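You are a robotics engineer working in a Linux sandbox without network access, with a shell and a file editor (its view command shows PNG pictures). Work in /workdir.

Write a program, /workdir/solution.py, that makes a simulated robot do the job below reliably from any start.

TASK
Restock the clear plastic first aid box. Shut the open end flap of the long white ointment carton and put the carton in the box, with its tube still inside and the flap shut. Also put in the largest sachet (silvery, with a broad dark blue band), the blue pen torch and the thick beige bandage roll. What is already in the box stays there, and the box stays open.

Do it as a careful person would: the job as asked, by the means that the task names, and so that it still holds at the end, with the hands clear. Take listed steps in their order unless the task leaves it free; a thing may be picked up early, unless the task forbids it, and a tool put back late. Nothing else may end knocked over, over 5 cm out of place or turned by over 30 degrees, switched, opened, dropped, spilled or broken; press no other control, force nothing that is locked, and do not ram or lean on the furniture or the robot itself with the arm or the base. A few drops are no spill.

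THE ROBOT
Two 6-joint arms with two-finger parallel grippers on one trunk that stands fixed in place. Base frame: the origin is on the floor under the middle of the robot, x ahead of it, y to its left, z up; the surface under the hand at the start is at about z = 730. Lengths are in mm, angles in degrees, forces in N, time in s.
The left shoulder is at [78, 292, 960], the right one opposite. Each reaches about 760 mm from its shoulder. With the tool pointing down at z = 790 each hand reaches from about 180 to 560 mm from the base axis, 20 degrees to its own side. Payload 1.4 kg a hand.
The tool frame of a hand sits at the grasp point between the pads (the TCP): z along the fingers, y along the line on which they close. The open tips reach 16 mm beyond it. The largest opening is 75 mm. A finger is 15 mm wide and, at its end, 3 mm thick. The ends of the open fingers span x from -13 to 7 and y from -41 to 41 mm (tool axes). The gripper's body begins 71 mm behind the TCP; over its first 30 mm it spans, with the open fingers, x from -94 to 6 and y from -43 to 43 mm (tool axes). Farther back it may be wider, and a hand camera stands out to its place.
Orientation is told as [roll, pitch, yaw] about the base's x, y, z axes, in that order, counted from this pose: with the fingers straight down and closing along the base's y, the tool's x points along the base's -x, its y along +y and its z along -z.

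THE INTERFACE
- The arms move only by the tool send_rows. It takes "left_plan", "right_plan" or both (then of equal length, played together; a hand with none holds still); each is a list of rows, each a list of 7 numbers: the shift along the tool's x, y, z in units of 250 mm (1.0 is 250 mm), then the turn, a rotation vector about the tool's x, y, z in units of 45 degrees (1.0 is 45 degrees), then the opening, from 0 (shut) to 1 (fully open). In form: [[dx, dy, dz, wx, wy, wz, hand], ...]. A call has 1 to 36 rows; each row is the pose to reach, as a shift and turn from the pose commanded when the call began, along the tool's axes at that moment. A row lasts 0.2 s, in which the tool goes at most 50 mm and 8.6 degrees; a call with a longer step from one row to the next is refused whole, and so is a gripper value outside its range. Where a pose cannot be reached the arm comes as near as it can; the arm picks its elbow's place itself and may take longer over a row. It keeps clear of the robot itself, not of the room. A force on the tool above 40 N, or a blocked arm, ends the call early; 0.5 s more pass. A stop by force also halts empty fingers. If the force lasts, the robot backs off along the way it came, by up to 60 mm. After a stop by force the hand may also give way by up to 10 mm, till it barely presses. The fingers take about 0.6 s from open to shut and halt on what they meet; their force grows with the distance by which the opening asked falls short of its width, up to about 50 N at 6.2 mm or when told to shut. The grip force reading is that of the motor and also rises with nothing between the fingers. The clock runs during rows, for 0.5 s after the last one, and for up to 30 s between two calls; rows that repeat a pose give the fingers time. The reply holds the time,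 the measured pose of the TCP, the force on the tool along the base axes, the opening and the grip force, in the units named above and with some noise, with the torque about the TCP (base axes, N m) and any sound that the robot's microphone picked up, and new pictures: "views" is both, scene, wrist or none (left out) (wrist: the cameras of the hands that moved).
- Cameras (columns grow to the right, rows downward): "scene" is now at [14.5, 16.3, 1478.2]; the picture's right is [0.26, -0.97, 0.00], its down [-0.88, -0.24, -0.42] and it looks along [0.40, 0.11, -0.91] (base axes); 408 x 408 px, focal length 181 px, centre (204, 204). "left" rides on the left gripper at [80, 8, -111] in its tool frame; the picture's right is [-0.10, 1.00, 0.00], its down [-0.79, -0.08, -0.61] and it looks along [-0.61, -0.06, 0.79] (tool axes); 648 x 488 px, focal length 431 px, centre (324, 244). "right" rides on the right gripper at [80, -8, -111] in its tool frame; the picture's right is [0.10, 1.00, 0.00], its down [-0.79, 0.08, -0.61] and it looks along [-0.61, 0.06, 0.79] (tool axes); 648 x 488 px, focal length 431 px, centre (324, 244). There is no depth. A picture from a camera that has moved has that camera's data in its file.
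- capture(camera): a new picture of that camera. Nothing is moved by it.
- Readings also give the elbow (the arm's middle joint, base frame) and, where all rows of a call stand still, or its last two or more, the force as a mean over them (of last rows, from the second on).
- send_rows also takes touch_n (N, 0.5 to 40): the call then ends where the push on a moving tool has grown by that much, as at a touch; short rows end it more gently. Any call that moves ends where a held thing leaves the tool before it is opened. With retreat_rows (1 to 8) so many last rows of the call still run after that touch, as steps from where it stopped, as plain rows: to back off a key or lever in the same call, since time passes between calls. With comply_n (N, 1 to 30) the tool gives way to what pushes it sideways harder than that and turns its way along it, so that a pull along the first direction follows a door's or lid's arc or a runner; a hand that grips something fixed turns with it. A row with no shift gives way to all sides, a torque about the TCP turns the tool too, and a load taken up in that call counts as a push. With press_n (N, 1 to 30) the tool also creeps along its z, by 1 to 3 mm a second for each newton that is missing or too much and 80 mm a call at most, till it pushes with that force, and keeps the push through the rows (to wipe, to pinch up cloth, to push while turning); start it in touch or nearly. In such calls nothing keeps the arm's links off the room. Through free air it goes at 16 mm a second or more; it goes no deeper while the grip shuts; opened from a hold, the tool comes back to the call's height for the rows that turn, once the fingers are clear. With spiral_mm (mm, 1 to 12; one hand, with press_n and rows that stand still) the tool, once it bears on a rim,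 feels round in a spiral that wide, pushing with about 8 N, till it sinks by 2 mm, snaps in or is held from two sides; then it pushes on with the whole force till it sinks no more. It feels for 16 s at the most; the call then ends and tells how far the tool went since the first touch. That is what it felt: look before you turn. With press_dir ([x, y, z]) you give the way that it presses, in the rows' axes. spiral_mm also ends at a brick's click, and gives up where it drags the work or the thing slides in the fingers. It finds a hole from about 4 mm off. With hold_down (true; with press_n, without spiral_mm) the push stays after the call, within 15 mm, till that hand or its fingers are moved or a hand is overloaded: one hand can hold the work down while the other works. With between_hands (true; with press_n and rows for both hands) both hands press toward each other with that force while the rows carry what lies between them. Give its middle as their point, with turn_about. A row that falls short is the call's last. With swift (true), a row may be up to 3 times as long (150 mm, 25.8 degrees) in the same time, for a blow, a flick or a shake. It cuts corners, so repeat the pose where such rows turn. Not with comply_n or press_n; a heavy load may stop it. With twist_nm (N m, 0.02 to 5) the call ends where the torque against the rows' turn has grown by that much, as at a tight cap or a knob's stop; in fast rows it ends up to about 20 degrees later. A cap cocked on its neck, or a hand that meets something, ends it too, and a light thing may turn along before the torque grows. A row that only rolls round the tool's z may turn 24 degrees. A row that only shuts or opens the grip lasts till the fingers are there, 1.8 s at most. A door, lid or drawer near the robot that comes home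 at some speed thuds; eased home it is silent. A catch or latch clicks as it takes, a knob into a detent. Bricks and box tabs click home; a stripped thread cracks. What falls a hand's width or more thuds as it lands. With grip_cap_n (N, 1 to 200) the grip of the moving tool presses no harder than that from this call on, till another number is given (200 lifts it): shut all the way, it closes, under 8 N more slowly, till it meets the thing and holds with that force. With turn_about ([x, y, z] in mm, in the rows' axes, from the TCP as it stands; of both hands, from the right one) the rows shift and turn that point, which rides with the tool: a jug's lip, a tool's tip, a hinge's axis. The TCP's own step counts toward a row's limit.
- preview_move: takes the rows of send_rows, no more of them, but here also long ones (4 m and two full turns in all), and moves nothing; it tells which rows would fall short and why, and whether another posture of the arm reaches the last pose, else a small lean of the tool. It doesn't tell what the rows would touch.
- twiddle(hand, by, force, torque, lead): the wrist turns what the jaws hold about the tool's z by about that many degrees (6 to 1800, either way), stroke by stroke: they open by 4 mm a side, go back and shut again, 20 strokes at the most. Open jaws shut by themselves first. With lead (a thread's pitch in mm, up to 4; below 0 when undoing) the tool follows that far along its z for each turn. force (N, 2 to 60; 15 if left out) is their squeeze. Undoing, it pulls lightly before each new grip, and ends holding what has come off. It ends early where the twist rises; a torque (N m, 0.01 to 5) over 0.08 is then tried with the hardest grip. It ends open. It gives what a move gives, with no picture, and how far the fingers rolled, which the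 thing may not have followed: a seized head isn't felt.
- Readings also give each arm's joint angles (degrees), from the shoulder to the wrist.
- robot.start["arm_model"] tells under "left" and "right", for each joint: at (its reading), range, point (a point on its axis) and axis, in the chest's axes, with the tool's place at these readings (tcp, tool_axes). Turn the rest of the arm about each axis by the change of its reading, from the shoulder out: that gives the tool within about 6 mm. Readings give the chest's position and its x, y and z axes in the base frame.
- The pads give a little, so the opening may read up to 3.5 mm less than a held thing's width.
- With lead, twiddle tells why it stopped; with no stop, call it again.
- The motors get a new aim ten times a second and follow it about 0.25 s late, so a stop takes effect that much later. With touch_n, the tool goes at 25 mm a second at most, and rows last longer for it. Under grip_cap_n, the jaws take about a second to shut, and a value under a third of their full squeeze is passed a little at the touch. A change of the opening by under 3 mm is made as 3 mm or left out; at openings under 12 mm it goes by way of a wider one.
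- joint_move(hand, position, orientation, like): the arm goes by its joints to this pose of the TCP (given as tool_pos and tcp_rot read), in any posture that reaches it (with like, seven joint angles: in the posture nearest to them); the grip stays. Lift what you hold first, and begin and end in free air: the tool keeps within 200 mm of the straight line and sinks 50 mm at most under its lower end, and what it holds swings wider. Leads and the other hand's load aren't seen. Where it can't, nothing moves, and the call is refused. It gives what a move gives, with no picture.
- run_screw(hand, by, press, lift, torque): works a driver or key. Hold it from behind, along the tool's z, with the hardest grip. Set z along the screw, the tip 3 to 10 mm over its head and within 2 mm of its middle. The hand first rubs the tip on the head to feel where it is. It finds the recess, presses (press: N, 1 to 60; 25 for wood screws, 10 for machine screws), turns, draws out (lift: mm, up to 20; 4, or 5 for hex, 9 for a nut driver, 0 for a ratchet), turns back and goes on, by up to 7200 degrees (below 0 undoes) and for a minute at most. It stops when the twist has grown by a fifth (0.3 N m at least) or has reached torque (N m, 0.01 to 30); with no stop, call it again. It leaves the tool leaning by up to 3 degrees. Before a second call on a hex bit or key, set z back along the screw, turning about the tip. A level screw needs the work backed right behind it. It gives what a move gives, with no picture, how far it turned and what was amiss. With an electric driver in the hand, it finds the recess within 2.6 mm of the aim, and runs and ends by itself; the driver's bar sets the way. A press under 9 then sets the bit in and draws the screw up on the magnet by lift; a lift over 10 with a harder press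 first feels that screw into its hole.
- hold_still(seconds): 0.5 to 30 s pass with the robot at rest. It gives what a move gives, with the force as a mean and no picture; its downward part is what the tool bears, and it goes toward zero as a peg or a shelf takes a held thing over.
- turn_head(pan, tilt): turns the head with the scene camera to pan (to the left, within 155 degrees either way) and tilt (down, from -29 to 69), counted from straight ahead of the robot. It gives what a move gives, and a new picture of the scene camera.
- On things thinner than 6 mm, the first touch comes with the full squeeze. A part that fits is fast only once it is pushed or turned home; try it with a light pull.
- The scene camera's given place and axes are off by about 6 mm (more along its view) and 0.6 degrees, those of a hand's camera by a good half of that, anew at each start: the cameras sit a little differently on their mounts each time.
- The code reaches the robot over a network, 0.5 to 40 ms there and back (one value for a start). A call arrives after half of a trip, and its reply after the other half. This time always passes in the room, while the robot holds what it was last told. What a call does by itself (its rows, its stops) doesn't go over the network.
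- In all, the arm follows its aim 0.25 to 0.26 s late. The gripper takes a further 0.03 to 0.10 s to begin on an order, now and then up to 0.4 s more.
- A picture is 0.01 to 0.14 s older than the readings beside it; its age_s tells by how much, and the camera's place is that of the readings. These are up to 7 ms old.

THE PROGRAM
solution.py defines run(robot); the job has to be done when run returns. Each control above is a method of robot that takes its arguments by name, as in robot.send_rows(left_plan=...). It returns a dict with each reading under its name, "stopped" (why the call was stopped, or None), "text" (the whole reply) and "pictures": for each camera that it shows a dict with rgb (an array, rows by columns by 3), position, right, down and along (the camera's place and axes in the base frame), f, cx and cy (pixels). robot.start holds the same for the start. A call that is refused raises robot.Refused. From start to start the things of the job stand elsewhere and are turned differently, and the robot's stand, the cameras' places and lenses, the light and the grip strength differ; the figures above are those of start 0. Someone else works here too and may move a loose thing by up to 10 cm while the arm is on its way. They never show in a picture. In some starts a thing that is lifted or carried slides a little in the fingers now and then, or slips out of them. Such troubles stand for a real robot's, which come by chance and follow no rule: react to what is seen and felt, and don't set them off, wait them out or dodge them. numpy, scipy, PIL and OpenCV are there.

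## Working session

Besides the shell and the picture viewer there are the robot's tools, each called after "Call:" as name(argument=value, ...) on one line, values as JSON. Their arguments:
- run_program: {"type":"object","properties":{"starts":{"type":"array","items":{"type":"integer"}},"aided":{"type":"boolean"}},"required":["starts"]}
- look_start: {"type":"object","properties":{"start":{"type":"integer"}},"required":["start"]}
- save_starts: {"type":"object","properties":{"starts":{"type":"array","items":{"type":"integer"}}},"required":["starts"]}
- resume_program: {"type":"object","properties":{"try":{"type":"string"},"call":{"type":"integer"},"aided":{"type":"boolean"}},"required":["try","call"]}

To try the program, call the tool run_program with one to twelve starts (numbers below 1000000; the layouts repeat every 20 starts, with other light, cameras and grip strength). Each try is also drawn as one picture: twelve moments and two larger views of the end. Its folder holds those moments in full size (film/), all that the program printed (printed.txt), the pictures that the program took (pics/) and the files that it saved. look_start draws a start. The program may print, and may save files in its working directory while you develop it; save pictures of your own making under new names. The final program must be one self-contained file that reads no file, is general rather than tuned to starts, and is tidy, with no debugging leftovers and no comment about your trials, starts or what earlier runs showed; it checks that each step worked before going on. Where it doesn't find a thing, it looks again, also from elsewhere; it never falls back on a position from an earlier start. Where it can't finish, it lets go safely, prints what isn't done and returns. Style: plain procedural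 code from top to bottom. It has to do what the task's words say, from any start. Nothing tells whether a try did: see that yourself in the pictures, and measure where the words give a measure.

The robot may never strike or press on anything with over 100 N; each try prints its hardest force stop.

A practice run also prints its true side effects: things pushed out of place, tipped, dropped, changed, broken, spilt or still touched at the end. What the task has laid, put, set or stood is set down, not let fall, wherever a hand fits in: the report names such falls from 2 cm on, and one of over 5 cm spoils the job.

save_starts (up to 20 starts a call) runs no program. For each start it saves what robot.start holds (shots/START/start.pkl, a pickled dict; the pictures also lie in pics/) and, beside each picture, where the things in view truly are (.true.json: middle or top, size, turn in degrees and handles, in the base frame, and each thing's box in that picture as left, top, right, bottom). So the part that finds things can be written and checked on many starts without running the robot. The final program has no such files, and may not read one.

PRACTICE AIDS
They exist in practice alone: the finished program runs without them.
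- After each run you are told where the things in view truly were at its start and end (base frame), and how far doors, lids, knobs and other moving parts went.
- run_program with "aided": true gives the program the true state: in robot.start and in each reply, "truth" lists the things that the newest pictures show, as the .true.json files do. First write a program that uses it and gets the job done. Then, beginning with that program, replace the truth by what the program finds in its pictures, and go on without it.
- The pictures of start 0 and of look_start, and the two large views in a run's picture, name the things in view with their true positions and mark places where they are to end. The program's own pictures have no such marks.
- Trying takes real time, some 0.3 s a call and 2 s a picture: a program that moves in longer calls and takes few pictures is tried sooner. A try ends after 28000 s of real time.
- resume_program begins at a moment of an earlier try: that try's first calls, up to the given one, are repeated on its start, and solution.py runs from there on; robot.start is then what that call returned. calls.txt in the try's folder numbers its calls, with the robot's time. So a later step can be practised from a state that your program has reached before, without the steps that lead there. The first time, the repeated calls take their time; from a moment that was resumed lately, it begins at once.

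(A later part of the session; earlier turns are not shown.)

```bash
cd /workdir && ls && wc -l src/*.py && cat src/10_head.py src/20_arm.py
```

```text
__pycache__
dev
pics
runs
shots
solution.py
src
start0
   91 src/10_head.py
  155 src/20_arm.py
  165 src/30_move.py
  158 src/40_calib.py
   98 src/50_find.py
   53 src/60_survey.py
  174 src/70_plan.py
   61 src/80_flap.py
  955 total
"""Restock the first aid box: shut the ointment carton, then put it, the sachet, the torch and the bandage in the box.

Lengths are in mm and angles in degrees. A pose is a pair (position, axes as matrix columns) in the base frame.
"""
import functools
import itertools

import cv2
import numpy as np

HANDS = ("left", "right")
TABLE = 730.0
UP = np.array([0.0, 0.0, 1.0])
JOINTS = [0, 1, 3, 4, 5, 6]
FINGERS_DOWN = np.diag([-1.0, 1.0, -1.0])
OPEN = 75.0
TIP = np.array([6.3, 0.0, 14.8])
TIP_SPAN = 78.7
WRIST = np.array([-44.5, 0.0, -166.0])
WRIST_LINK = 73.8
TRUNK_PLATE = ((-65, -420, 790), (163, 420, 861))
FRICTION_LAG = np.array([0.15, 0.45, 0.36, 0.18, 0.26, 0.26])


class Trouble(Exception):
    """A step did not work out."""


# ---------------------------------------------------------------- geometry

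def turn(vector):
    return cv2.Rodrigues(np.radians(np.asarray(vector, float)))[0]


def turn_of(axes):
    return np.degrees(cv2.Rodrigues(np.asarray(axes, float))[0].ravel())


def about_z(angle):
    return turn([0, 0, angle])


def unit(vector):
    return vector / np.linalg.norm(vector, axis=-1, keepdims=True)


def length(vector):
    return float(np.linalg.norm(vector))


def wrap(angle, period=360.0):
    return (angle + period / 2) % period - period / 2


def apply(pose, points):
    return np.asarray(points, float) @ pose[1].T + pose[0]


def local(pose, points):
    return (np.asarray(points, float) - pose[0]) @ pose[1]


def compose(outer, inner):
    return apply(outer, inner[0]), outer[1] @ inner[1]


def invert(pose):
    return -pose[0] @ pose[1], pose[1].T


def shifted(pose, shift):
    return pose[0] + shift, pose[1]


def between(a, b, part):
    return a[0] + (b[0] - a[0]) * part, turn(turn_of(b[1] @ a[1].T) * part) @ a[1]


def square_up(axes):
    u, _, v = np.linalg.svd(np.asarray(axes, float))
    return u @ v


def heading(axes):
    return float(np.degrees(np.arctan2(axes[1, 0], axes[0, 0])))


def flat_pose(x, y, z, yaw):
    return np.array([x, y, z], float), about_z(yaw)


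# ---------------------------------------------------------------- arm model

def read_pose(reply, hand):
    roll, pitch, yaw = reply[hand + "_tcp_rot"]
    axes = about_z(yaw) @ turn([0, pitch, 0]) @ turn([roll, 0, 0]) @ FINGERS_DOWN
    return np.array(reply[hand + "_tool_pos"], float), axes


def given_pose(picture):
    return np.array(picture["position"], float), square_up(np.c_[picture["right"], picture["down"], picture["along"]])


def make_arm(start, hand):
    """The chain of one arm, its camera mount, its calibration and what it was last told."""
    model, chest = start["arm_model"][hand], np.array(start["chest position"], float)
    arm = {"name": hand, "at": np.array(model["at"])[JOINTS], "range": np.array(model["range"])[JOINTS],
           "points": np.array(model["point"])[JOINTS] + chest, "axes": unit(np.array(model["axis"], float)[JOINTS]),
           "tool": (np.array(model["tcp"]) + chest, square_up(np.array(model["tool_axes"]).T)),
           "mount": compose(invert(read_pose(start, hand)), given_pose(start["pictures"][hand])),
           "errors": np.zeros(len(ERROR_SPREAD)), "told": np.array(start[hand + "_joint angles"])[JOINTS],
           "lead": np.zeros(6), "opening": OPEN}
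    arm["bare"] = bare_angles(arm, arm["tool"])
    arm["sense"] = np.sign(bare_angles(arm, chain(arm, arm["at"] + 1)[0]) - arm["bare"])
    return arm


def chain(arm, joints):
    """The tool's pose and the joints' points and axes at these angles."""
    shift, axes, points, hinges = np.zeros(3), np.eye(3), np.empty((6, 3)), np.empty((6, 3))
    for i, (point, axis, angle) in enumerate(zip(arm["points"], arm["axes"], np.radians(joints - arm["at"]))):
        points[i], hinges[i] = axes @ point + shift, axes @ axis
        axes = axes @ cv2.Rodrigues(axis * angle)[0]
        shift = points[i] - axes @ point
    return compose((shift, axes), arm["tool"]), points, hinges


def bare_angles(arm, pose):
    """Swing, lift, bend, pitch, sway and roll of an ideal arm at one pose or many; not a number where out of reach."""
    points, (place, axes) = arm["points"], pose
    upper, fore = length(points[2] - points[1]), length(points[3] - points[2])
    wrist = place + axes @ WRIST - points[0]
    swing = np.arctan2(wrist[..., 1], wrist[..., 0])
    outward = np.cos(swing)[..., None] * axes[..., 0, :] + np.sin(swing)[..., None] * axes[..., 1, :]
    sideways = np.cos(swing) * axes[..., 1, 2] - np.sin(swing) * axes[..., 0, 2]
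    pitch = np.arctan2(outward[..., 2], axes[..., 2, 2]) % (2 * np.pi)
    out = np.hypot(wrist[..., 0], wrist[..., 1]) - length((points[1] - points[0])[:2]) - WRIST_LINK * np.sin(pitch)
    up = wrist[..., 2] - (points[1] - points[0])[2] - WRIST_LINK * np.cos(pitch)
    cosine = (out ** 2 + up ** 2 - upper ** 2 - fore ** 2) / (2 * upper * fore)
    bend = np.arccos(np.where(np.abs(cosine) < 1, cosine, np.nan))
    lift = np.arctan2(out, up) - np.arctan2(fore * np.sin(bend), upper + fore * np.cos(bend))
    hinge = np.sin(pitch)[..., None] * axes[..., 2, :] - np.cos(pitch)[..., None] * outward
    roll = np.arctan2(hinge[..., 1], -hinge[..., 0])
    return np.degrees(np.stack([swing, lift, bend, pitch - lift - bend, np.arcsin(sideways), roll], axis=-1))


def rough_angles(arm, pose):
    """About what the motors read when the tool truly is at one pose or many."""
    foot = invert(footing(arm, arm["errors"]))
    return arm["at"] + arm["sense"] * (bare_angles(arm, compose(foot, pose)) - arm["bare"]) - arm["errors"][:6]


# How far off the arm may be: its joints' zeros, their sag per 100 mm of lever, the camera's turn on its mount,
# the tilt of the arm's foot and its shift.
ERROR_SPREAD = np.array([1.0, 2.0, 2.5, 2.5, 1.5, 2.5, 0.01, 0.2, 0.4, 0.6, 0.8, 0.5, 0.3, 0.3, 0.3, 1.0, 1.0, 6.0, 6.0, 6.0])


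def joint_errors(arm, joints, errors):
    tool, points, hinges = chain(arm, joints)
    lever = np.cross(apply(tool, [-30, 0, -110]) - points, -UP) / 100
    return errors[:6] + errors[6:12] * (hinges * lever).sum(axis=1)


def footing(arm, errors):
    tilt = turn([errors[15], errors[16], 0])
    return arm["points"][0] - tilt @ arm["points"][0] + errors[17:20], tilt


def true_pose(arm, joints, errors=None):
    """Where the tool truly is when the motors read these angles."""
    errors = arm["errors"] if errors is None else errors
    return compose(footing(arm, errors), chain(arm, joints + joint_errors(arm, joints, errors))[0])


def camera_pose(arm, joints, errors=None):
    errors = arm["errors"] if errors is None else errors
    twist = turn(errors[12:15])
    return compose(true_pose(arm, joints, errors), compose((TIP - twist @ TIP, twist), arm["mount"]))


def slack(arm, joints):
    """How many degrees the joints keep from their ends; not a number where they are out of reach."""
    return np.minimum(joints - arm["range"][:, 0], arm["range"][:, 1] - joints).min(axis=-1)


def motor_angles(arm, pose, margin=1.0):
    """What the motors read when the tool truly is at a pose; None where that is out of reach."""
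    joints = wanted = rough_angles(arm, pose)
    for _ in range(2):
        if not slack(arm, joints) > -5:
            return None
        joints = joints + wanted - rough_angles(arm, true_pose(arm, joints))
    return joints if slack(arm, joints) > margin else None


@functools.lru_cache(maxsize=None)
def hand_balls(opening):
    """Balls (x, y, z, radius in tool axes) that fill the fingers, the gripper's body, its camera and the wrist."""
    balls = []
    for z, side in itertools.product((16, 11, 5, -2, -9, -16, -24, -32, -40, -48, -56, -70), (-1, 1)):
        thick = np.interp(-z, [-16, 2, 38, 63], [3, 5.5, 20, 26])
        back = np.interp(-z, [-16, 20, 40, 55], [-6, -33, -59, -94])
        for x in np.linspace(7, back, 2 + int(-back) // 20):
            balls += [(x, side * opening / 2, z, 0), (x, side * (opening / 2 + thick), z, 0)]
    balls += [(x, y, -86, 16) for x in np.linspace(-80, -8, 5) for y in (-30, -10, 10, 30)]
    balls += [(-44, 0, z, 38) for z in (-115, -140, -166, -195)]
    balls += [(10, 0, -115, 14), (30, 0, -122, 14), (55, 0, -126, 14), (86, -5, -124, 21), (86, 5, -124, 21)]
    return np.array(balls, float)


def placed(pose, balls):
    return np.c_[apply(pose, balls[:, :3]), balls[:, 3]]


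def arm_balls(arm, joints, opening):
    """Balls in the base frame that fill a whole arm."""
    balls = placed(true_pose(arm, joints), hand_balls(round(opening)))
    points = chain(arm, joints)[1]
    links = np.vstack([np.linspace(points[i], points[i + 1], 7) for i in (1, 2)] + [points[4]])
    return np.vstack([balls, np.c_[links, np.full(len(links), 45.0)]])


def block(frame, low, high):
    """An obstacle between two corners in a frame."""
    return compose(frame, (np.add(low, high) / 2, np.eye(3))), np.subtract(high, low) / 2


def gap_to(balls, blocks):
    least = np.inf
    for pose, half in blocks:
        beyond = np.abs(local(pose, balls[:, :3])) - half
        least = min(least, (np.linalg.norm(np.maximum(beyond, 0), axis=1) + np.minimum(beyond.max(axis=1), 0) - balls[:, 3]).min())
    return float(least)


def gap_to_trunk(arm, joints, balls):
    """How far balls that ride on the tool keep off the plate on which the arms stand, both as read and as they truly lie."""
    plate = [block(flat_pose(0, 0, 0, 0), *TRUNK_PLATE)]
    return min(gap_to(placed(chain(arm, q)[0], balls), plate) for q in (joints, joints + joint_errors(arm, joints, arm["errors"])))


def gap_between(balls, others):
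    apart = np.linalg.norm(balls[:, None, :3] - others[None, :, :3], axis=2)
    return float((apart - balls[:, 3:] - others[:, 3]).min())
```

```bash
cd /workdir && cat src/30_move.py src/40_calib.py
```

```text
# ---------------------------------------------------------------- moving

def other(hand):
    return HANDS[1 - HANDS.index(hand)]


def joints_of(bot, hand):
    return np.array(bot["reply"][hand + "_joint angles"])[JOINTS]


def pose_of(bot, hand):
    return true_pose(bot["arms"][hand], joints_of(bot, hand))


def balls_of(bot, hand):
    return arm_balls(bot["arms"][hand], joints_of(bot, hand), bot["reply"][hand + "_width"])


def play(bot, hand, path, **options):
    """Lead the motors through a list of joint angles, a row each and ahead of their friction. Tells what stopped them."""
    arm = bot["arms"][hand]
    last, aims = joints_of(bot, hand), []
    offset = arm["told"] - arm["lead"] - last
    for joints in path:
        arm["lead"] = np.clip(arm["lead"] + 3 * (joints - last), -FRICTION_LAG, FRICTION_LAG)
        aims.append(np.clip(joints + offset + arm["lead"], arm["range"][:, 0] + 0.2, arm["range"][:, 1] - 0.2))
        last = joints
    while aims:
        batch, aims = aims[:36], aims[36:]
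        steps = [compose(invert(chain(arm, arm["told"])[0]), chain(arm, aim)[0]) for aim in batch]
        rows = [np.r_[step[0] / 250, turn_of(step[1]) / 45, arm["opening"] / OPEN].tolist() for step in steps]
        reply = bot["reply"] = bot["robot"].send_rows(**{hand + "_plan": rows}, **options)
        arm["told"] = batch[-1]
        if reply["stopped"] or "out of reach" in reply["text"] or "press_n" in options:
            arm["told"] = joints_of(bot, hand) + arm["lead"]
        if reply["stopped"]:
            return reply["stopped"]
    return None


def hold(bot, hand, opening, rows=1, **options):
    """Set the fingers' opening while the arm stands."""
    arm = bot["arms"][hand]
    arm["opening"] = float(opening)
    bot["reply"] = bot["robot"].send_rows(**{hand + "_plan": [[0] * 6 + [opening / OPEN]] * rows}, **options)
    return bot["reply"][hand + "_width"]


def sweep(arm, start, goal, stride=38.0):
    """Joint angles from start to goal, evenly spaced in steps that a row can take."""
    probes = [chain(arm, start + (goal - start) * k / 12)[0] for k in range(13)]
    most = max(max(length(b[0] - a[0]) / stride, length(turn_of(b[1] @ a[1].T)) * 6.2 / stride) for a, b in zip(probes, probes[1:]))
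    count = int(np.ceil(12 * most + 0.01))
    return [start + (goal - start) * k / count for k in range(1, count + 1)]


def line(arm, joints, goal, stride):
    """Joint angles along the straight line from the tool's pose at these angles to a goal; None if it is out of reach."""
    start, path = true_pose(arm, joints), []
    count = int(np.ceil(max(length(goal[0] - start[0]), 6.2 * length(turn_of(goal[1] @ start[1].T))) / stride + 0.01))
    for k in range(1, count + 1):
        joints = motor_angles(arm, between(start, goal, k / count), 0.3)
        if joints is None:
            return None
        path.append(joints)
    return path


def slide(bot, hand, goal, stride=15.0, **options):
    """Move the tool straight to a true pose. Tells what stopped it."""
    path = line(bot["arms"][hand], joints_of(bot, hand), goal, stride)
    if path is None:
        raise Trouble("a pose is out of reach")
    return play(bot, hand, path, **options)


def settle(bot, hand, goal, within=1.0, stride=15.0):
    """Move straight to a pose in free air and work off what the soft joints leave."""
    for _ in range(4):
        stopped = slide(bot, hand, goal, stride)
        if stopped:
            raise Trouble("the " + hand + " hand was stopped: " + stopped)
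        now = pose_of(bot, hand)
        if length(now[0] - goal[0]) < within and length(turn_of(now[1] @ goal[1].T)) < 0.6 * within:
            return


def lowest(arm, joints, balls):
    balls = placed(true_pose(arm, joints), balls)
    return float((balls[:, 2] - balls[:, 3]).min())


def route(bot, hand, start, goal, load=None, stride=38.0):
    """A way by the joints that does not sag under its ends and keeps off the robot itself; None if there is none."""
    arm, others, opening = bot["arms"][hand], balls_of(bot, other(hand)), round(bot["arms"][hand]["opening"])
    balls = hand_balls(opening) if load is None else np.vstack([hand_balls(opening), load])

    def gaps(joints):
        return np.array([lowest(arm, joints, balls) - TABLE, gap_to_trunk(arm, joints, balls),
                         gap_between(arm_balls(arm, joints, opening), others)])

    needed = np.min([gaps(start) - 4, gaps(goal) - 4, [125, 15, 25]], axis=0)
    for back, bend in ((0, 0), (4, 0), (8, 0), (15, 4), (5, -10), (25, 5), (10, -20), (40, 10), (20, -30)):
        middle = (start + goal) / 2 + [0, -back, bend, 0, 0, 0]
        path = sweep(arm, start, middle, stride) + sweep(arm, middle, goal, stride)
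        if all((gaps(joints) > needed).all() for joints in path):
            return path
    return None


def travel(bot, hand, goal, load=None, stride=38.0):
    """Go by the joints through free air."""
    path = route(bot, hand, joints_of(bot, hand), goal, load, stride)
    if path is None:
        raise Trouble("there is no free way for the " + hand + " arm")
    stopped = play(bot, hand, path)
    if stopped:
        raise Trouble("the " + hand + " hand was stopped: " + stopped)


def park_angles(bot, hand):
    side = 1 if hand == "left" else -1
    return motor_angles(bot["arms"][hand], (np.array([215.0, 330.0 * side, TABLE + 260]), FINGERS_DOWN))


def park(bot, hand):
    if np.abs(park_angles(bot, hand) - joints_of(bot, hand)).max() > 6:
        travel(bot, hand, park_angles(bot, hand))


def look(bot, hand):
    """A new picture of a hand's camera, with the camera's true pose."""
    arm = bot["arms"][hand]
    view = dict(bot["robot"].capture(camera=hand)["pictures"][hand], hand=hand, joints=joints_of(bot, hand))
    view["pose"] = camera_pose(arm, view["joints"])
    view["free"] = free_pixels(arm, view, bot["reply"][hand + "_width"])
    view["white"] = table_white(view)
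    return view


def viewpoints(bot, hand, spot, distances=(230, 290, 350)):
    """Joint angles from which a hand's camera sees a spot, with the hand well above the table's things."""
    arm, others, found = bot["arms"][hand], balls_of(bot, other(hand)), []
    swing = np.degrees(np.arctan2(*(spot - arm["points"][0])[1::-1]))
    for distance, lean, sway, roll in itertools.product(distances, (-10, 10, 30), (-18, 0, 18), (-70, -35, 0, 35, 70)):
        axes = about_z(swing) @ turn([0, -lean, 0]) @ turn([sway, 0, 0]) @ about_z(roll) @ FINGERS_DOWN
        pose = (spot - axes @ (arm["mount"][0] + distance * unit(np.array([-0.42, 0, 0.91]))), axes)
        if pose[0][0] < 190 or pose[0][2] < TABLE + 115:
            continue
        joints = motor_angles(arm, pose, margin=5)
        if joints is None or lowest(arm, joints, hand_balls(OPEN)) < TABLE + 110:
            continue
        if gap_to_trunk(arm, joints, hand_balls(OPEN)) > 20 and gap_between(arm_balls(arm, joints, OPEN), others) > 50:
            found.append(joints)
    return found


def most_varied(choices, count):
    """Of a list of joint angles, so many that differ most, in an order that is short to go through."""
    picked = choices[:1]
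    while 0 < len(picked) < min(count, len(choices)):
        picked.append(max(choices, key=lambda q: min(length((q - p) * [2, 1, 1, 1, 2, 0.7]) for p in picked)))
    return sorted(picked, key=lambda q: q[5])


# ---------------------------------------------------------------- pictures

def lens(view):
    return np.array([[view["f"], 0, view["cx"] - 0.5], [0, view["f"], view["cy"] - 0.5], [0, 0, 1]])


def project(view, points):
    seen = local(view["pose"], points) @ lens(view).T
    return seen[..., :2] / np.maximum(seen[..., 2:], 1e-6)


def rays(view, pixels):
    """Unit directions through pixels, in the camera's own axes."""
    return unit(np.c_[pixels, np.ones(len(pixels))] @ np.linalg.inv(lens(view)).T)


def on_level(view, pixels, height):
    ways = rays(view, pixels) @ view["pose"][1].T
    return view["pose"][0] + ways * ((height - view["pose"][0][2]) / np.minimum(ways[:, 2:], -1e-3))


def free_pixels(arm, view, opening):
    """The part of a hand camera's picture that its own gripper leaves free."""
    free = np.full(view["rgb"].shape[:2], 255, np.uint8)
    own = dict(view, pose=arm["mount"])
    tip = [(7, 0, 15), (7, 3, 15), (-6, 0, 16), (7, 0, -5), (7, 7, -5), (-22, 0, -5)]
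    root = [(7, 0, -5), (7, 7, -5), (-22, 0, -5), (8, 20, -38), (8, 27, -63), (8, 0, -63), (-62, 0, -58), (-62, 26, -63)]
    for side, part in itertools.product((-1, 1), (tip, root)):
        points = (np.array(part) + [0, opening / 2, 0]) * [1, side, 1]
        cv2.fillConvexPoly(free, cv2.convexHull(project(own, points).astype(np.int32)), 0)
    free[int(0.76 * len(free)):] = 0
    return cv2.erode(free, np.ones((9, 9), np.uint8))


def level_map(view, frame, half, scale):
    """The homography from a plan of the frame's x-y plane, at scale px per mm, to the picture."""
    plan = np.array([[1 / scale, 0, -half[0]], [0, -1 / scale, half[1]], [0, 0, 0]])
    ways = frame[1] @ plan + np.outer(frame[0] - view["pose"][0], [0, 0, 1])
    return lens(view) @ view["pose"][1].T @ ways


def plan_of(view, image, frame, half, scale):
    """An image of the view redrawn from straight above, and which of its pixels were in sight."""
    matrix = level_map(view, frame, half, scale)
    size = (int(2 * half[0] * scale) + 1, int(2 * half[1] * scale) + 1)
    plan = cv2.warpPerspective(image, matrix, size, flags=cv2.INTER_LINEAR | cv2.WARP_INVERSE_MAP)
    seen = cv2.warpPerspective(view["free"], matrix, size, flags=cv2.INTER_NEAREST | cv2.WARP_INVERSE_MAP)
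    ahead = matrix[2, 0] * np.arange(size[0]) + matrix[2, 1] * np.arange(size[1])[:, None] + matrix[2, 2] > 0
    return plan, (seen > 0) & ahead


# ---------------------------------------------------------------- calibration

def fit_mount(arm, views):
    """Shift the camera on its mount until the open fingertips lie where the pictures show them."""
    greys = [view["rgb"].mean(axis=2, dtype=np.float32) for view in views]
    grey = np.percentile([g / g.mean() for g in greys], 70, axis=0).astype(np.float32)
    grey = cv2.GaussianBlur(grey, (0, 0), 0.8)
    own, tips = dict(views[0], pose=arm["mount"]), []
    for side in (-1, 1):
        x, y = np.round(project(own, TIP + [0, side * TIP_SPAN / 2, 0]) - 50).astype(int)
        window = cv2.resize(grey[y:y + 110, x:x + 100], None, fx=4, fy=4, interpolation=cv2.INTER_CUBIC)
        dark = window < np.percentile(window, [3, 80]).mean()
        labels = cv2.connectedComponents(dark.astype(np.uint8))[1]
        rows, columns = np.nonzero(labels == np.bincount(labels[-1], dark[-1]).argmax())
        top = np.sort(rows)[40]
        tips.append([x + (columns[rows < top + 20].mean() + 0.5) / 4 - 0.5, y + (top + 0.5) / 4 - 0.5])
    ways = rays(own, np.array(tips)) @ arm["mount"][1].T
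    ways /= ways[:, 2:]
    place = TIP - ways.mean(axis=0) * TIP_SPAN / (ways[1, 1] - ways[0, 1])
    if length(place - arm["mount"][0]) < 20:
        arm["mount"] = (place, arm["mount"][1])


def corner_features(view):
    """SIFT features of the table top, taken in a plan view so that they match between far-apart views."""
    grey = cv2.cvtColor(view["rgb"], cv2.COLOR_RGB2GRAY)
    grey = cv2.convertScaleAbs(grey, alpha=220 / max(np.percentile(grey, 97), 1))
    frame, half = (on_level(view, [[view["cx"], 0.6 * view["cy"]]], TABLE + 15)[0], np.eye(3)), (280, 280)
    plan, seen = plan_of(view, grey, frame, half, 1.5)
    seen = cv2.erode(seen.astype(np.uint8), np.ones((9, 9), np.uint8))
    keys, words = cv2.SIFT_create(600, contrastThreshold=0.03).detectAndCompute(plan, seen)
    if len(keys) < 10:
        return None
    spots = np.array([key.pt for key in keys])
    pixels = cv2.perspectiveTransform(spots[None], level_map(view, frame, half, 1.5))[0]
    return on_level(view, pixels, TABLE + 15)[:, :2], words, rays(view, pixels)


def matched_rays(views):
    """For each pair of views that overlap: their numbers and the rays to the features that they share."""
    features, pairs = [corner_features(view) for view in views], []
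    for (i, a), (j, b) in itertools.combinations([(i, f) for i, f in enumerate(features) if f], 2):
        if length(views[i]["pose"][0] - views[j]["pose"][0]) < 30:
            continue
        found = cv2.BFMatcher().knnMatch(a[1], b[1], k=2)
        found = np.array([(m.queryIdx, m.trainIdx) for m, n in found if m.distance < 0.75 * n.distance], int).reshape(-1, 2)
        found = found[np.linalg.norm(a[0][found[:, 0]] - b[0][found[:, 1]], axis=1) < 100]
        if len(found) < 10:
            continue
        agree = cv2.estimateAffine2D(a[0][found[:, 0]], b[0][found[:, 1]], ransacReprojThreshold=17)[1]
        found = found[agree.ravel() > 0]
        if len(found) >= 10:
            pairs.append((i, j, a[2][found[:, 0]], b[2][found[:, 1]]))
    return pairs


def calibrate(arms, views):
    """Find both arms' errors by making the rays to shared features meet; each view may stray a little on its own.

    Returns where the features lie, and for each view how many of them it met.
    """
    pairs = matched_rays(views)
    count, size = len(views), len(ERROR_SPREAD)
    spread = np.r_[ERROR_SPREAD, ERROR_SPREAD, np.tile([0.6, 0.6, 0.6, 0.15, 0.15, 0.15], count)]
    guess = np.zeros(len(spread))
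    for tolerance in (40, 20, 10, 5, 3, 2, 1.5, 1, 1, 0.7, 0.7, 0.7):
        poses, slopes = [], np.zeros((6 * count, len(guess)))
        for i, view in enumerate(views):
            arm, first, own = arms[view["hand"]], size * HANDS.index(view["hand"]), 2 * size + 6 * i
            errors = guess[first:first + size]
            place, axes = camera_pose(arm, view["joints"], errors)
            poses.append((place + guess[own:own + 3], turn(guess[own + 3:own + 6]) @ axes))
            slopes[6 * i:6 * i + 6, own:own + 6] = np.eye(6)
            for k, nudge in enumerate(np.eye(size) * 0.05):
                moved = camera_pose(arm, view["joints"], errors + nudge)
                slopes[6 * i:6 * i + 6, first + k] = np.r_[moved[0] - place, turn_of(moved[1] @ axes.T)] / 0.05
        normal, pull, met = np.zeros((6 * count, 6 * count)), np.zeros(6 * count), np.zeros(count)
        for i, j, a, b in pairs:
            a, b, base = a @ poses[i][1].T, b @ poses[j][1].T, poses[j][0] - poses[i][0]
            way = unit(base)
            gain = views[i]["f"] / np.sqrt((np.cross(way, a) ** 2 + np.cross(way, b) ** 2).sum(axis=1))
            miss = np.cross(a, b) @ way
            across = (np.cross(a, b) - np.outer(miss, way)) / length(base)
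            rows = gain[:, None] * np.c_[-across, np.radians(np.cross(a, np.cross(b, way))),
                                         across, np.radians(np.cross(b, np.cross(way, a)))]
            weight = 1 / (1 + (gain * miss / tolerance) ** 2) / max(tolerance, 1) ** 2
            index = np.r_[6 * i:6 * i + 6, 6 * j:6 * j + 6]
            normal[np.ix_(index, index)] += rows.T @ (rows * weight[:, None])
            pull[index] += rows.T @ (weight * gain * miss)
            met[[i, j]] += (np.abs(gain * miss) < 1).sum()
        guess -= np.linalg.solve(slopes.T @ normal @ slopes + np.diag(spread ** -2.0), slopes.T @ pull + guess / spread ** 2)
    for k, hand in enumerate(HANDS):
        arms[hand]["errors"] = guess[k * size:(k + 1) * size]
    for view, pose in zip(views, poses):
        view["pose"] = pose
    return np.vstack([np.empty((0, 3))] + [crossings(poses[i], poses[j], a, b) for i, j, a, b in pairs]), met


def crossings(first, second, a, b):
    """The points where the rays of two cameras meet well."""
    a, b, base = a @ first[1].T, b @ second[1].T, second[0] - first[0]
    cosine = (a * b).sum(axis=1)
    on_a = first[0] + a * ((a @ base - cosine * (b @ base)) / (1.00001 - cosine ** 2))[:, None]
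    on_b = second[0] + b * ((cosine * (a @ base) - b @ base) / (1.00001 - cosine ** 2))[:, None]
    return ((on_a + on_b) / 2)[(np.linalg.norm(on_a - on_b, axis=1) < 0.8) & (cosine < 0.965)]
```

```bash
cd /workdir && cat src/50_find.py src/60_survey.py
```

```text
# ---------------------------------------------------------------- finding things

# How a thing looks from above, at a level over its foot. Each patch is (x from, x to, y from, y to) in the thing's own axes
# with its (darkness, blueness, greenness) against the table, or None for a part that is not judged.
CARTON_TOP = [((-68, 64, -14, 17), (0, 0, 0)), ((-59, 59, -3.6, 7.9), (0.72, 0.12, 0)), ((-40, 29, -1.6, 5.9), (0.42, 0.07, 0)),
              ((39, 54, -1, 5), (0.42, 0.07, 0)), ((-43, 5, 10, 13.5), (0.2, 0, 0)), ((26, 56, 10, 14), (0.25, 0, 0))]
LOOKS = {
    "open carton": {"level": 25, "weights": (1, 1, 2), "least": 0.45,
                    "patches": [((59, 84, -14, 14), (0, 0, 0)), ((66.5, 76.4, -14, 14), (0.55, 0.1, 0))] + CARTON_TOP},
    "carton": {"level": 25, "weights": (1, 1, 2), "least": 0.45, "patches": CARTON_TOP},
    "sachet": {"level": 2, "weights": (1, 1, 2), "least": 0.45,
               "patches": [((-56, 56, -39, 33), (0.06, 0, 0)), ((-42, 50, -12, 28), (0.17, 0.02, 0)),
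                           ((-44.6, 39.5, -31.6, -17.4), (0.62, 0.45, 0.02)), ((-41, 36, -28, -21), (0.42, 0.27, 0.02))]},
    "torch": {"level": 9, "weights": (0.3, 1, 2), "least": 0.45,
              "patches": [((-72, 72, -20, 20), (0.1, 0, 0)), ((-60, 56, -9.5, 9.5), (0.5, 0.7, 0.03)), ((19, 29, -4, 4), None)]},
    "bandage": {"level": 21, "weights": (0, 1, 1.5), "least": 0.45,
                "patches": [((-52, 52, -35, 35), (0, 0, 0)), ((-39, 39, -22, 22), (0, -0.31, 0.07))]},
    "box": {"level": 9, "weights": (1, 0, 0), "least": 0.4, "black": True,
            "patches": [((-100, 100, -139, 139), (0, 0, 0)), ((-85, 85, -112, 112), (0.9, 0, 0)), ((-73, 73, -124, 124), (0.9, 0, 0)),
                        ((-73, 73, -112, 112), None)]},
}


def table_white(view):
    pixels = view["rgb"][view["free"] > 0][::7].astype(np.float32)
    grey = pixels.mean(axis=1)
    low, high = np.percentile(grey, [55, 90])
    return np.maximum(np.median(pixels[(grey >= low) & (grey <= high)], axis=0), 1)


def marks(views, kind, frame, half, scale):
    """A plan of how dark, blue and green each point is against the table, pooled over the views, and what they saw of it."""
    total, weight = 0.0, 0.0
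    for view in views:
        offset = view["pose"][0] - frame[0]
        image = cv2.GaussianBlur(view["rgb"], (0, 0), max(0.5, 0.4 * view["f"] / (offset[2] * scale)))
        plan, seen = plan_of(view, image, frame, half, scale)
        plan = plan / view["white"]
        grey = plan.mean(axis=2) * seen
        if LOOKS[kind].get("black"):
            dark = np.clip((0.45 - grey) / 0.25, 0, 1)
        else:
            ground = cv2.morphologyEx(grey, cv2.MORPH_CLOSE, np.ones((int(36 * scale) | 1,) * 2))
            dark = 1 - (grey + 0.02) / (ground + 0.02)
        red, green, blue = np.log(plan + 0.08).transpose(2, 0, 1)
        x, y = np.meshgrid(np.arange(grey.shape[1]) / scale - half[0], half[1] - np.arange(grey.shape[0]) / scale)
        eye = local(frame, view["pose"][0])
        steep = seen * (eye[2] ** 2 / ((x - eye[0]) ** 2 + (y - eye[1]) ** 2 + eye[2] ** 2)) ** 3
        total = total + np.dstack([dark, blue - red, green - (red + blue) / 2]) * steep[..., None]
        weight = weight + steep
    return total / (weight[..., None] + 1e-4) * LOOKS[kind]["weights"], weight > 1e-3


def stencil(kind, scale):
    """A thing's look as a square image: its three marks, and how much each point is judged."""
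    patches = LOOKS[kind]["patches"]
    reach = int(np.ceil(scale * max(np.hypot(np.abs(box[:2]).max(), np.abs(box[2:]).max()) for box, _ in patches)))
    steps = np.arange(-reach, reach + 1)
    image = np.zeros((len(steps), len(steps), 4), np.float32)
    for (x0, x1, y0, y1), values in patches:
        across = np.clip(np.minimum(steps - x0 * scale, x1 * scale - steps) + 0.5, 0, 1)
        down = np.clip(np.minimum(-steps - y0 * scale, y1 * scale + steps) + 0.5, 0, 1)
        paint = np.zeros(4) if values is None else np.r_[np.multiply(values, LOOKS[kind]["weights"]), 1]
        image += np.outer(down, across)[..., None] * (paint - image)
    return image


def match(views, kind, frame, half, scale, angles, allowed=None):
    """The best place and turn of a thing within half of a frame's origin: its pose, how well it fits and how much was seen."""
    image = stencil(kind, scale)
    reach = len(image) // 2
    plan, seen = marks(views, kind, frame, (half[0] + reach / scale, half[1] + reach / scale), scale)
    stack = np.dstack([2 * plan, -(plan ** 2).sum(axis=2)]).astype(np.float32)
    x, y = np.meshgrid(np.arange(stack.shape[1] - 2 * reach) / scale - half[0], half[1] - np.arange(stack.shape[0] - 2 * reach) / scale)
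    places = apply(frame, np.dstack([x, y, 0 * x]))
    barred = 0 if allowed is None else 9.0 * ~allowed(places)
    best = {"fit": -np.inf}
    for angle in angles:
        kernel = cv2.warpAffine(image, cv2.getRotationMatrix2D((reach, reach), float(angle), 1), image.shape[:2])
        energy = (kernel[..., :3] ** 2).sum(axis=2)
        fits = cv2.matchTemplate(stack, kernel, cv2.TM_CCORR) / energy.sum() - barred
        row, column = np.unravel_index(fits.argmax(), fits.shape)
        if fits[row, column] > best["fit"]:
            shown = (seen[row:row + len(image), column:column + len(image)] * energy).sum() / energy.sum()
            best = {"pose": (places[row, column], frame[1] @ about_z(angle)), "fit": float(fits[row, column]), "shown": float(shown)}
    return best


def find(views, kind, middle=(420, 100), half=(300, 480), foot=TABLE, allowed=None):
    """Seek a thing in the views. Its pose stands on its foot; None where nothing fits."""
    level = LOOKS[kind]["level"]
    rough = match(views, kind, flat_pose(middle[0], middle[1], foot + level, 0), half, 0.4, range(0, 360, 5), allowed)
    fine = [match(views, kind, compose(rough["pose"], flat_pose(0, 0, 0, flip)), (14, 8), 1.5, np.arange(-5, 5.1, 0.5)) for flip in (0, 180)]
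    found = max(fine, key=lambda one: one["fit"])
    found["pose"] = shifted(found["pose"], -level * UP)
    return found if found["fit"] > LOOKS[kind]["least"] * found["shown"] and found["shown"] > 0.5 else None


# ---------------------------------------------------------------- looking round

def overview(bot, hand, rows):
    """Pictures of a hand's side of the table from high up; each row is the hand's x, its z and its outward lean."""
    views, columns = [], (340, 110) if hand == "left" else (-230, -40)
    park(bot, other(hand))
    for y, order in zip(columns, (1, -1)):
        for x, z, lean in rows[::order]:
            for short in (0, 40, 80):
                joints = motor_angles(bot["arms"][hand], (np.array([x - short, y, z], float), turn([0, -lean, 0]) @ FINGERS_DOWN))
                if joints is not None:
                    travel(bot, hand, joints)
                    views.append(look(bot, hand))
                    break
    return views


def level_arms(bot, views, points, carton):
    """Raise or lower the whole model so that the print on the carton lies at the carton's height."""
    on_top = local(carton, points)
    on_top = on_top[(np.abs(on_top - [0, 0, 25]) < [55, 14, 20]).all(axis=1)]
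    if len(on_top) < 30:
        return False
    rise = 25 - np.median(on_top[:, 2])
    for arm in bot["arms"].values():
        arm["errors"][-1] += rise
    for view in views:
        view["pose"] = shifted(view["pose"], rise * UP)
    return True


def survey(bot):
    """Look the table over and calibrate both arms on what they see. Returns the views."""
    views = []
    for hand in HANDS:
        seen = overview(bot, hand, [(225, TABLE + 260, 0), (320, TABLE + 290, 10), (420, TABLE + 290, 15)])
        fit_mount(bot["arms"][hand], seen)
        views += seen
    calibrate(bot["arms"], views)
    carton = find(views, "open carton")
    if carton is None:
        raise Trouble("the carton is not in sight")
    for hand in HANDS[::-1]:
        park(bot, other(hand))
        for joints in most_varied(viewpoints(bot, hand, apply(carton["pose"], [30, 0, 25])), 6):
            travel(bot, hand, joints)
            views.append(look(bot, hand))
    points, met = calibrate(bot["arms"], views)
    carton = find(views, "open carton")
    print(met, level_arms(bot, views, points, carton["pose"]), bot["arms"]["left"]["errors"][-1])
    return views
```

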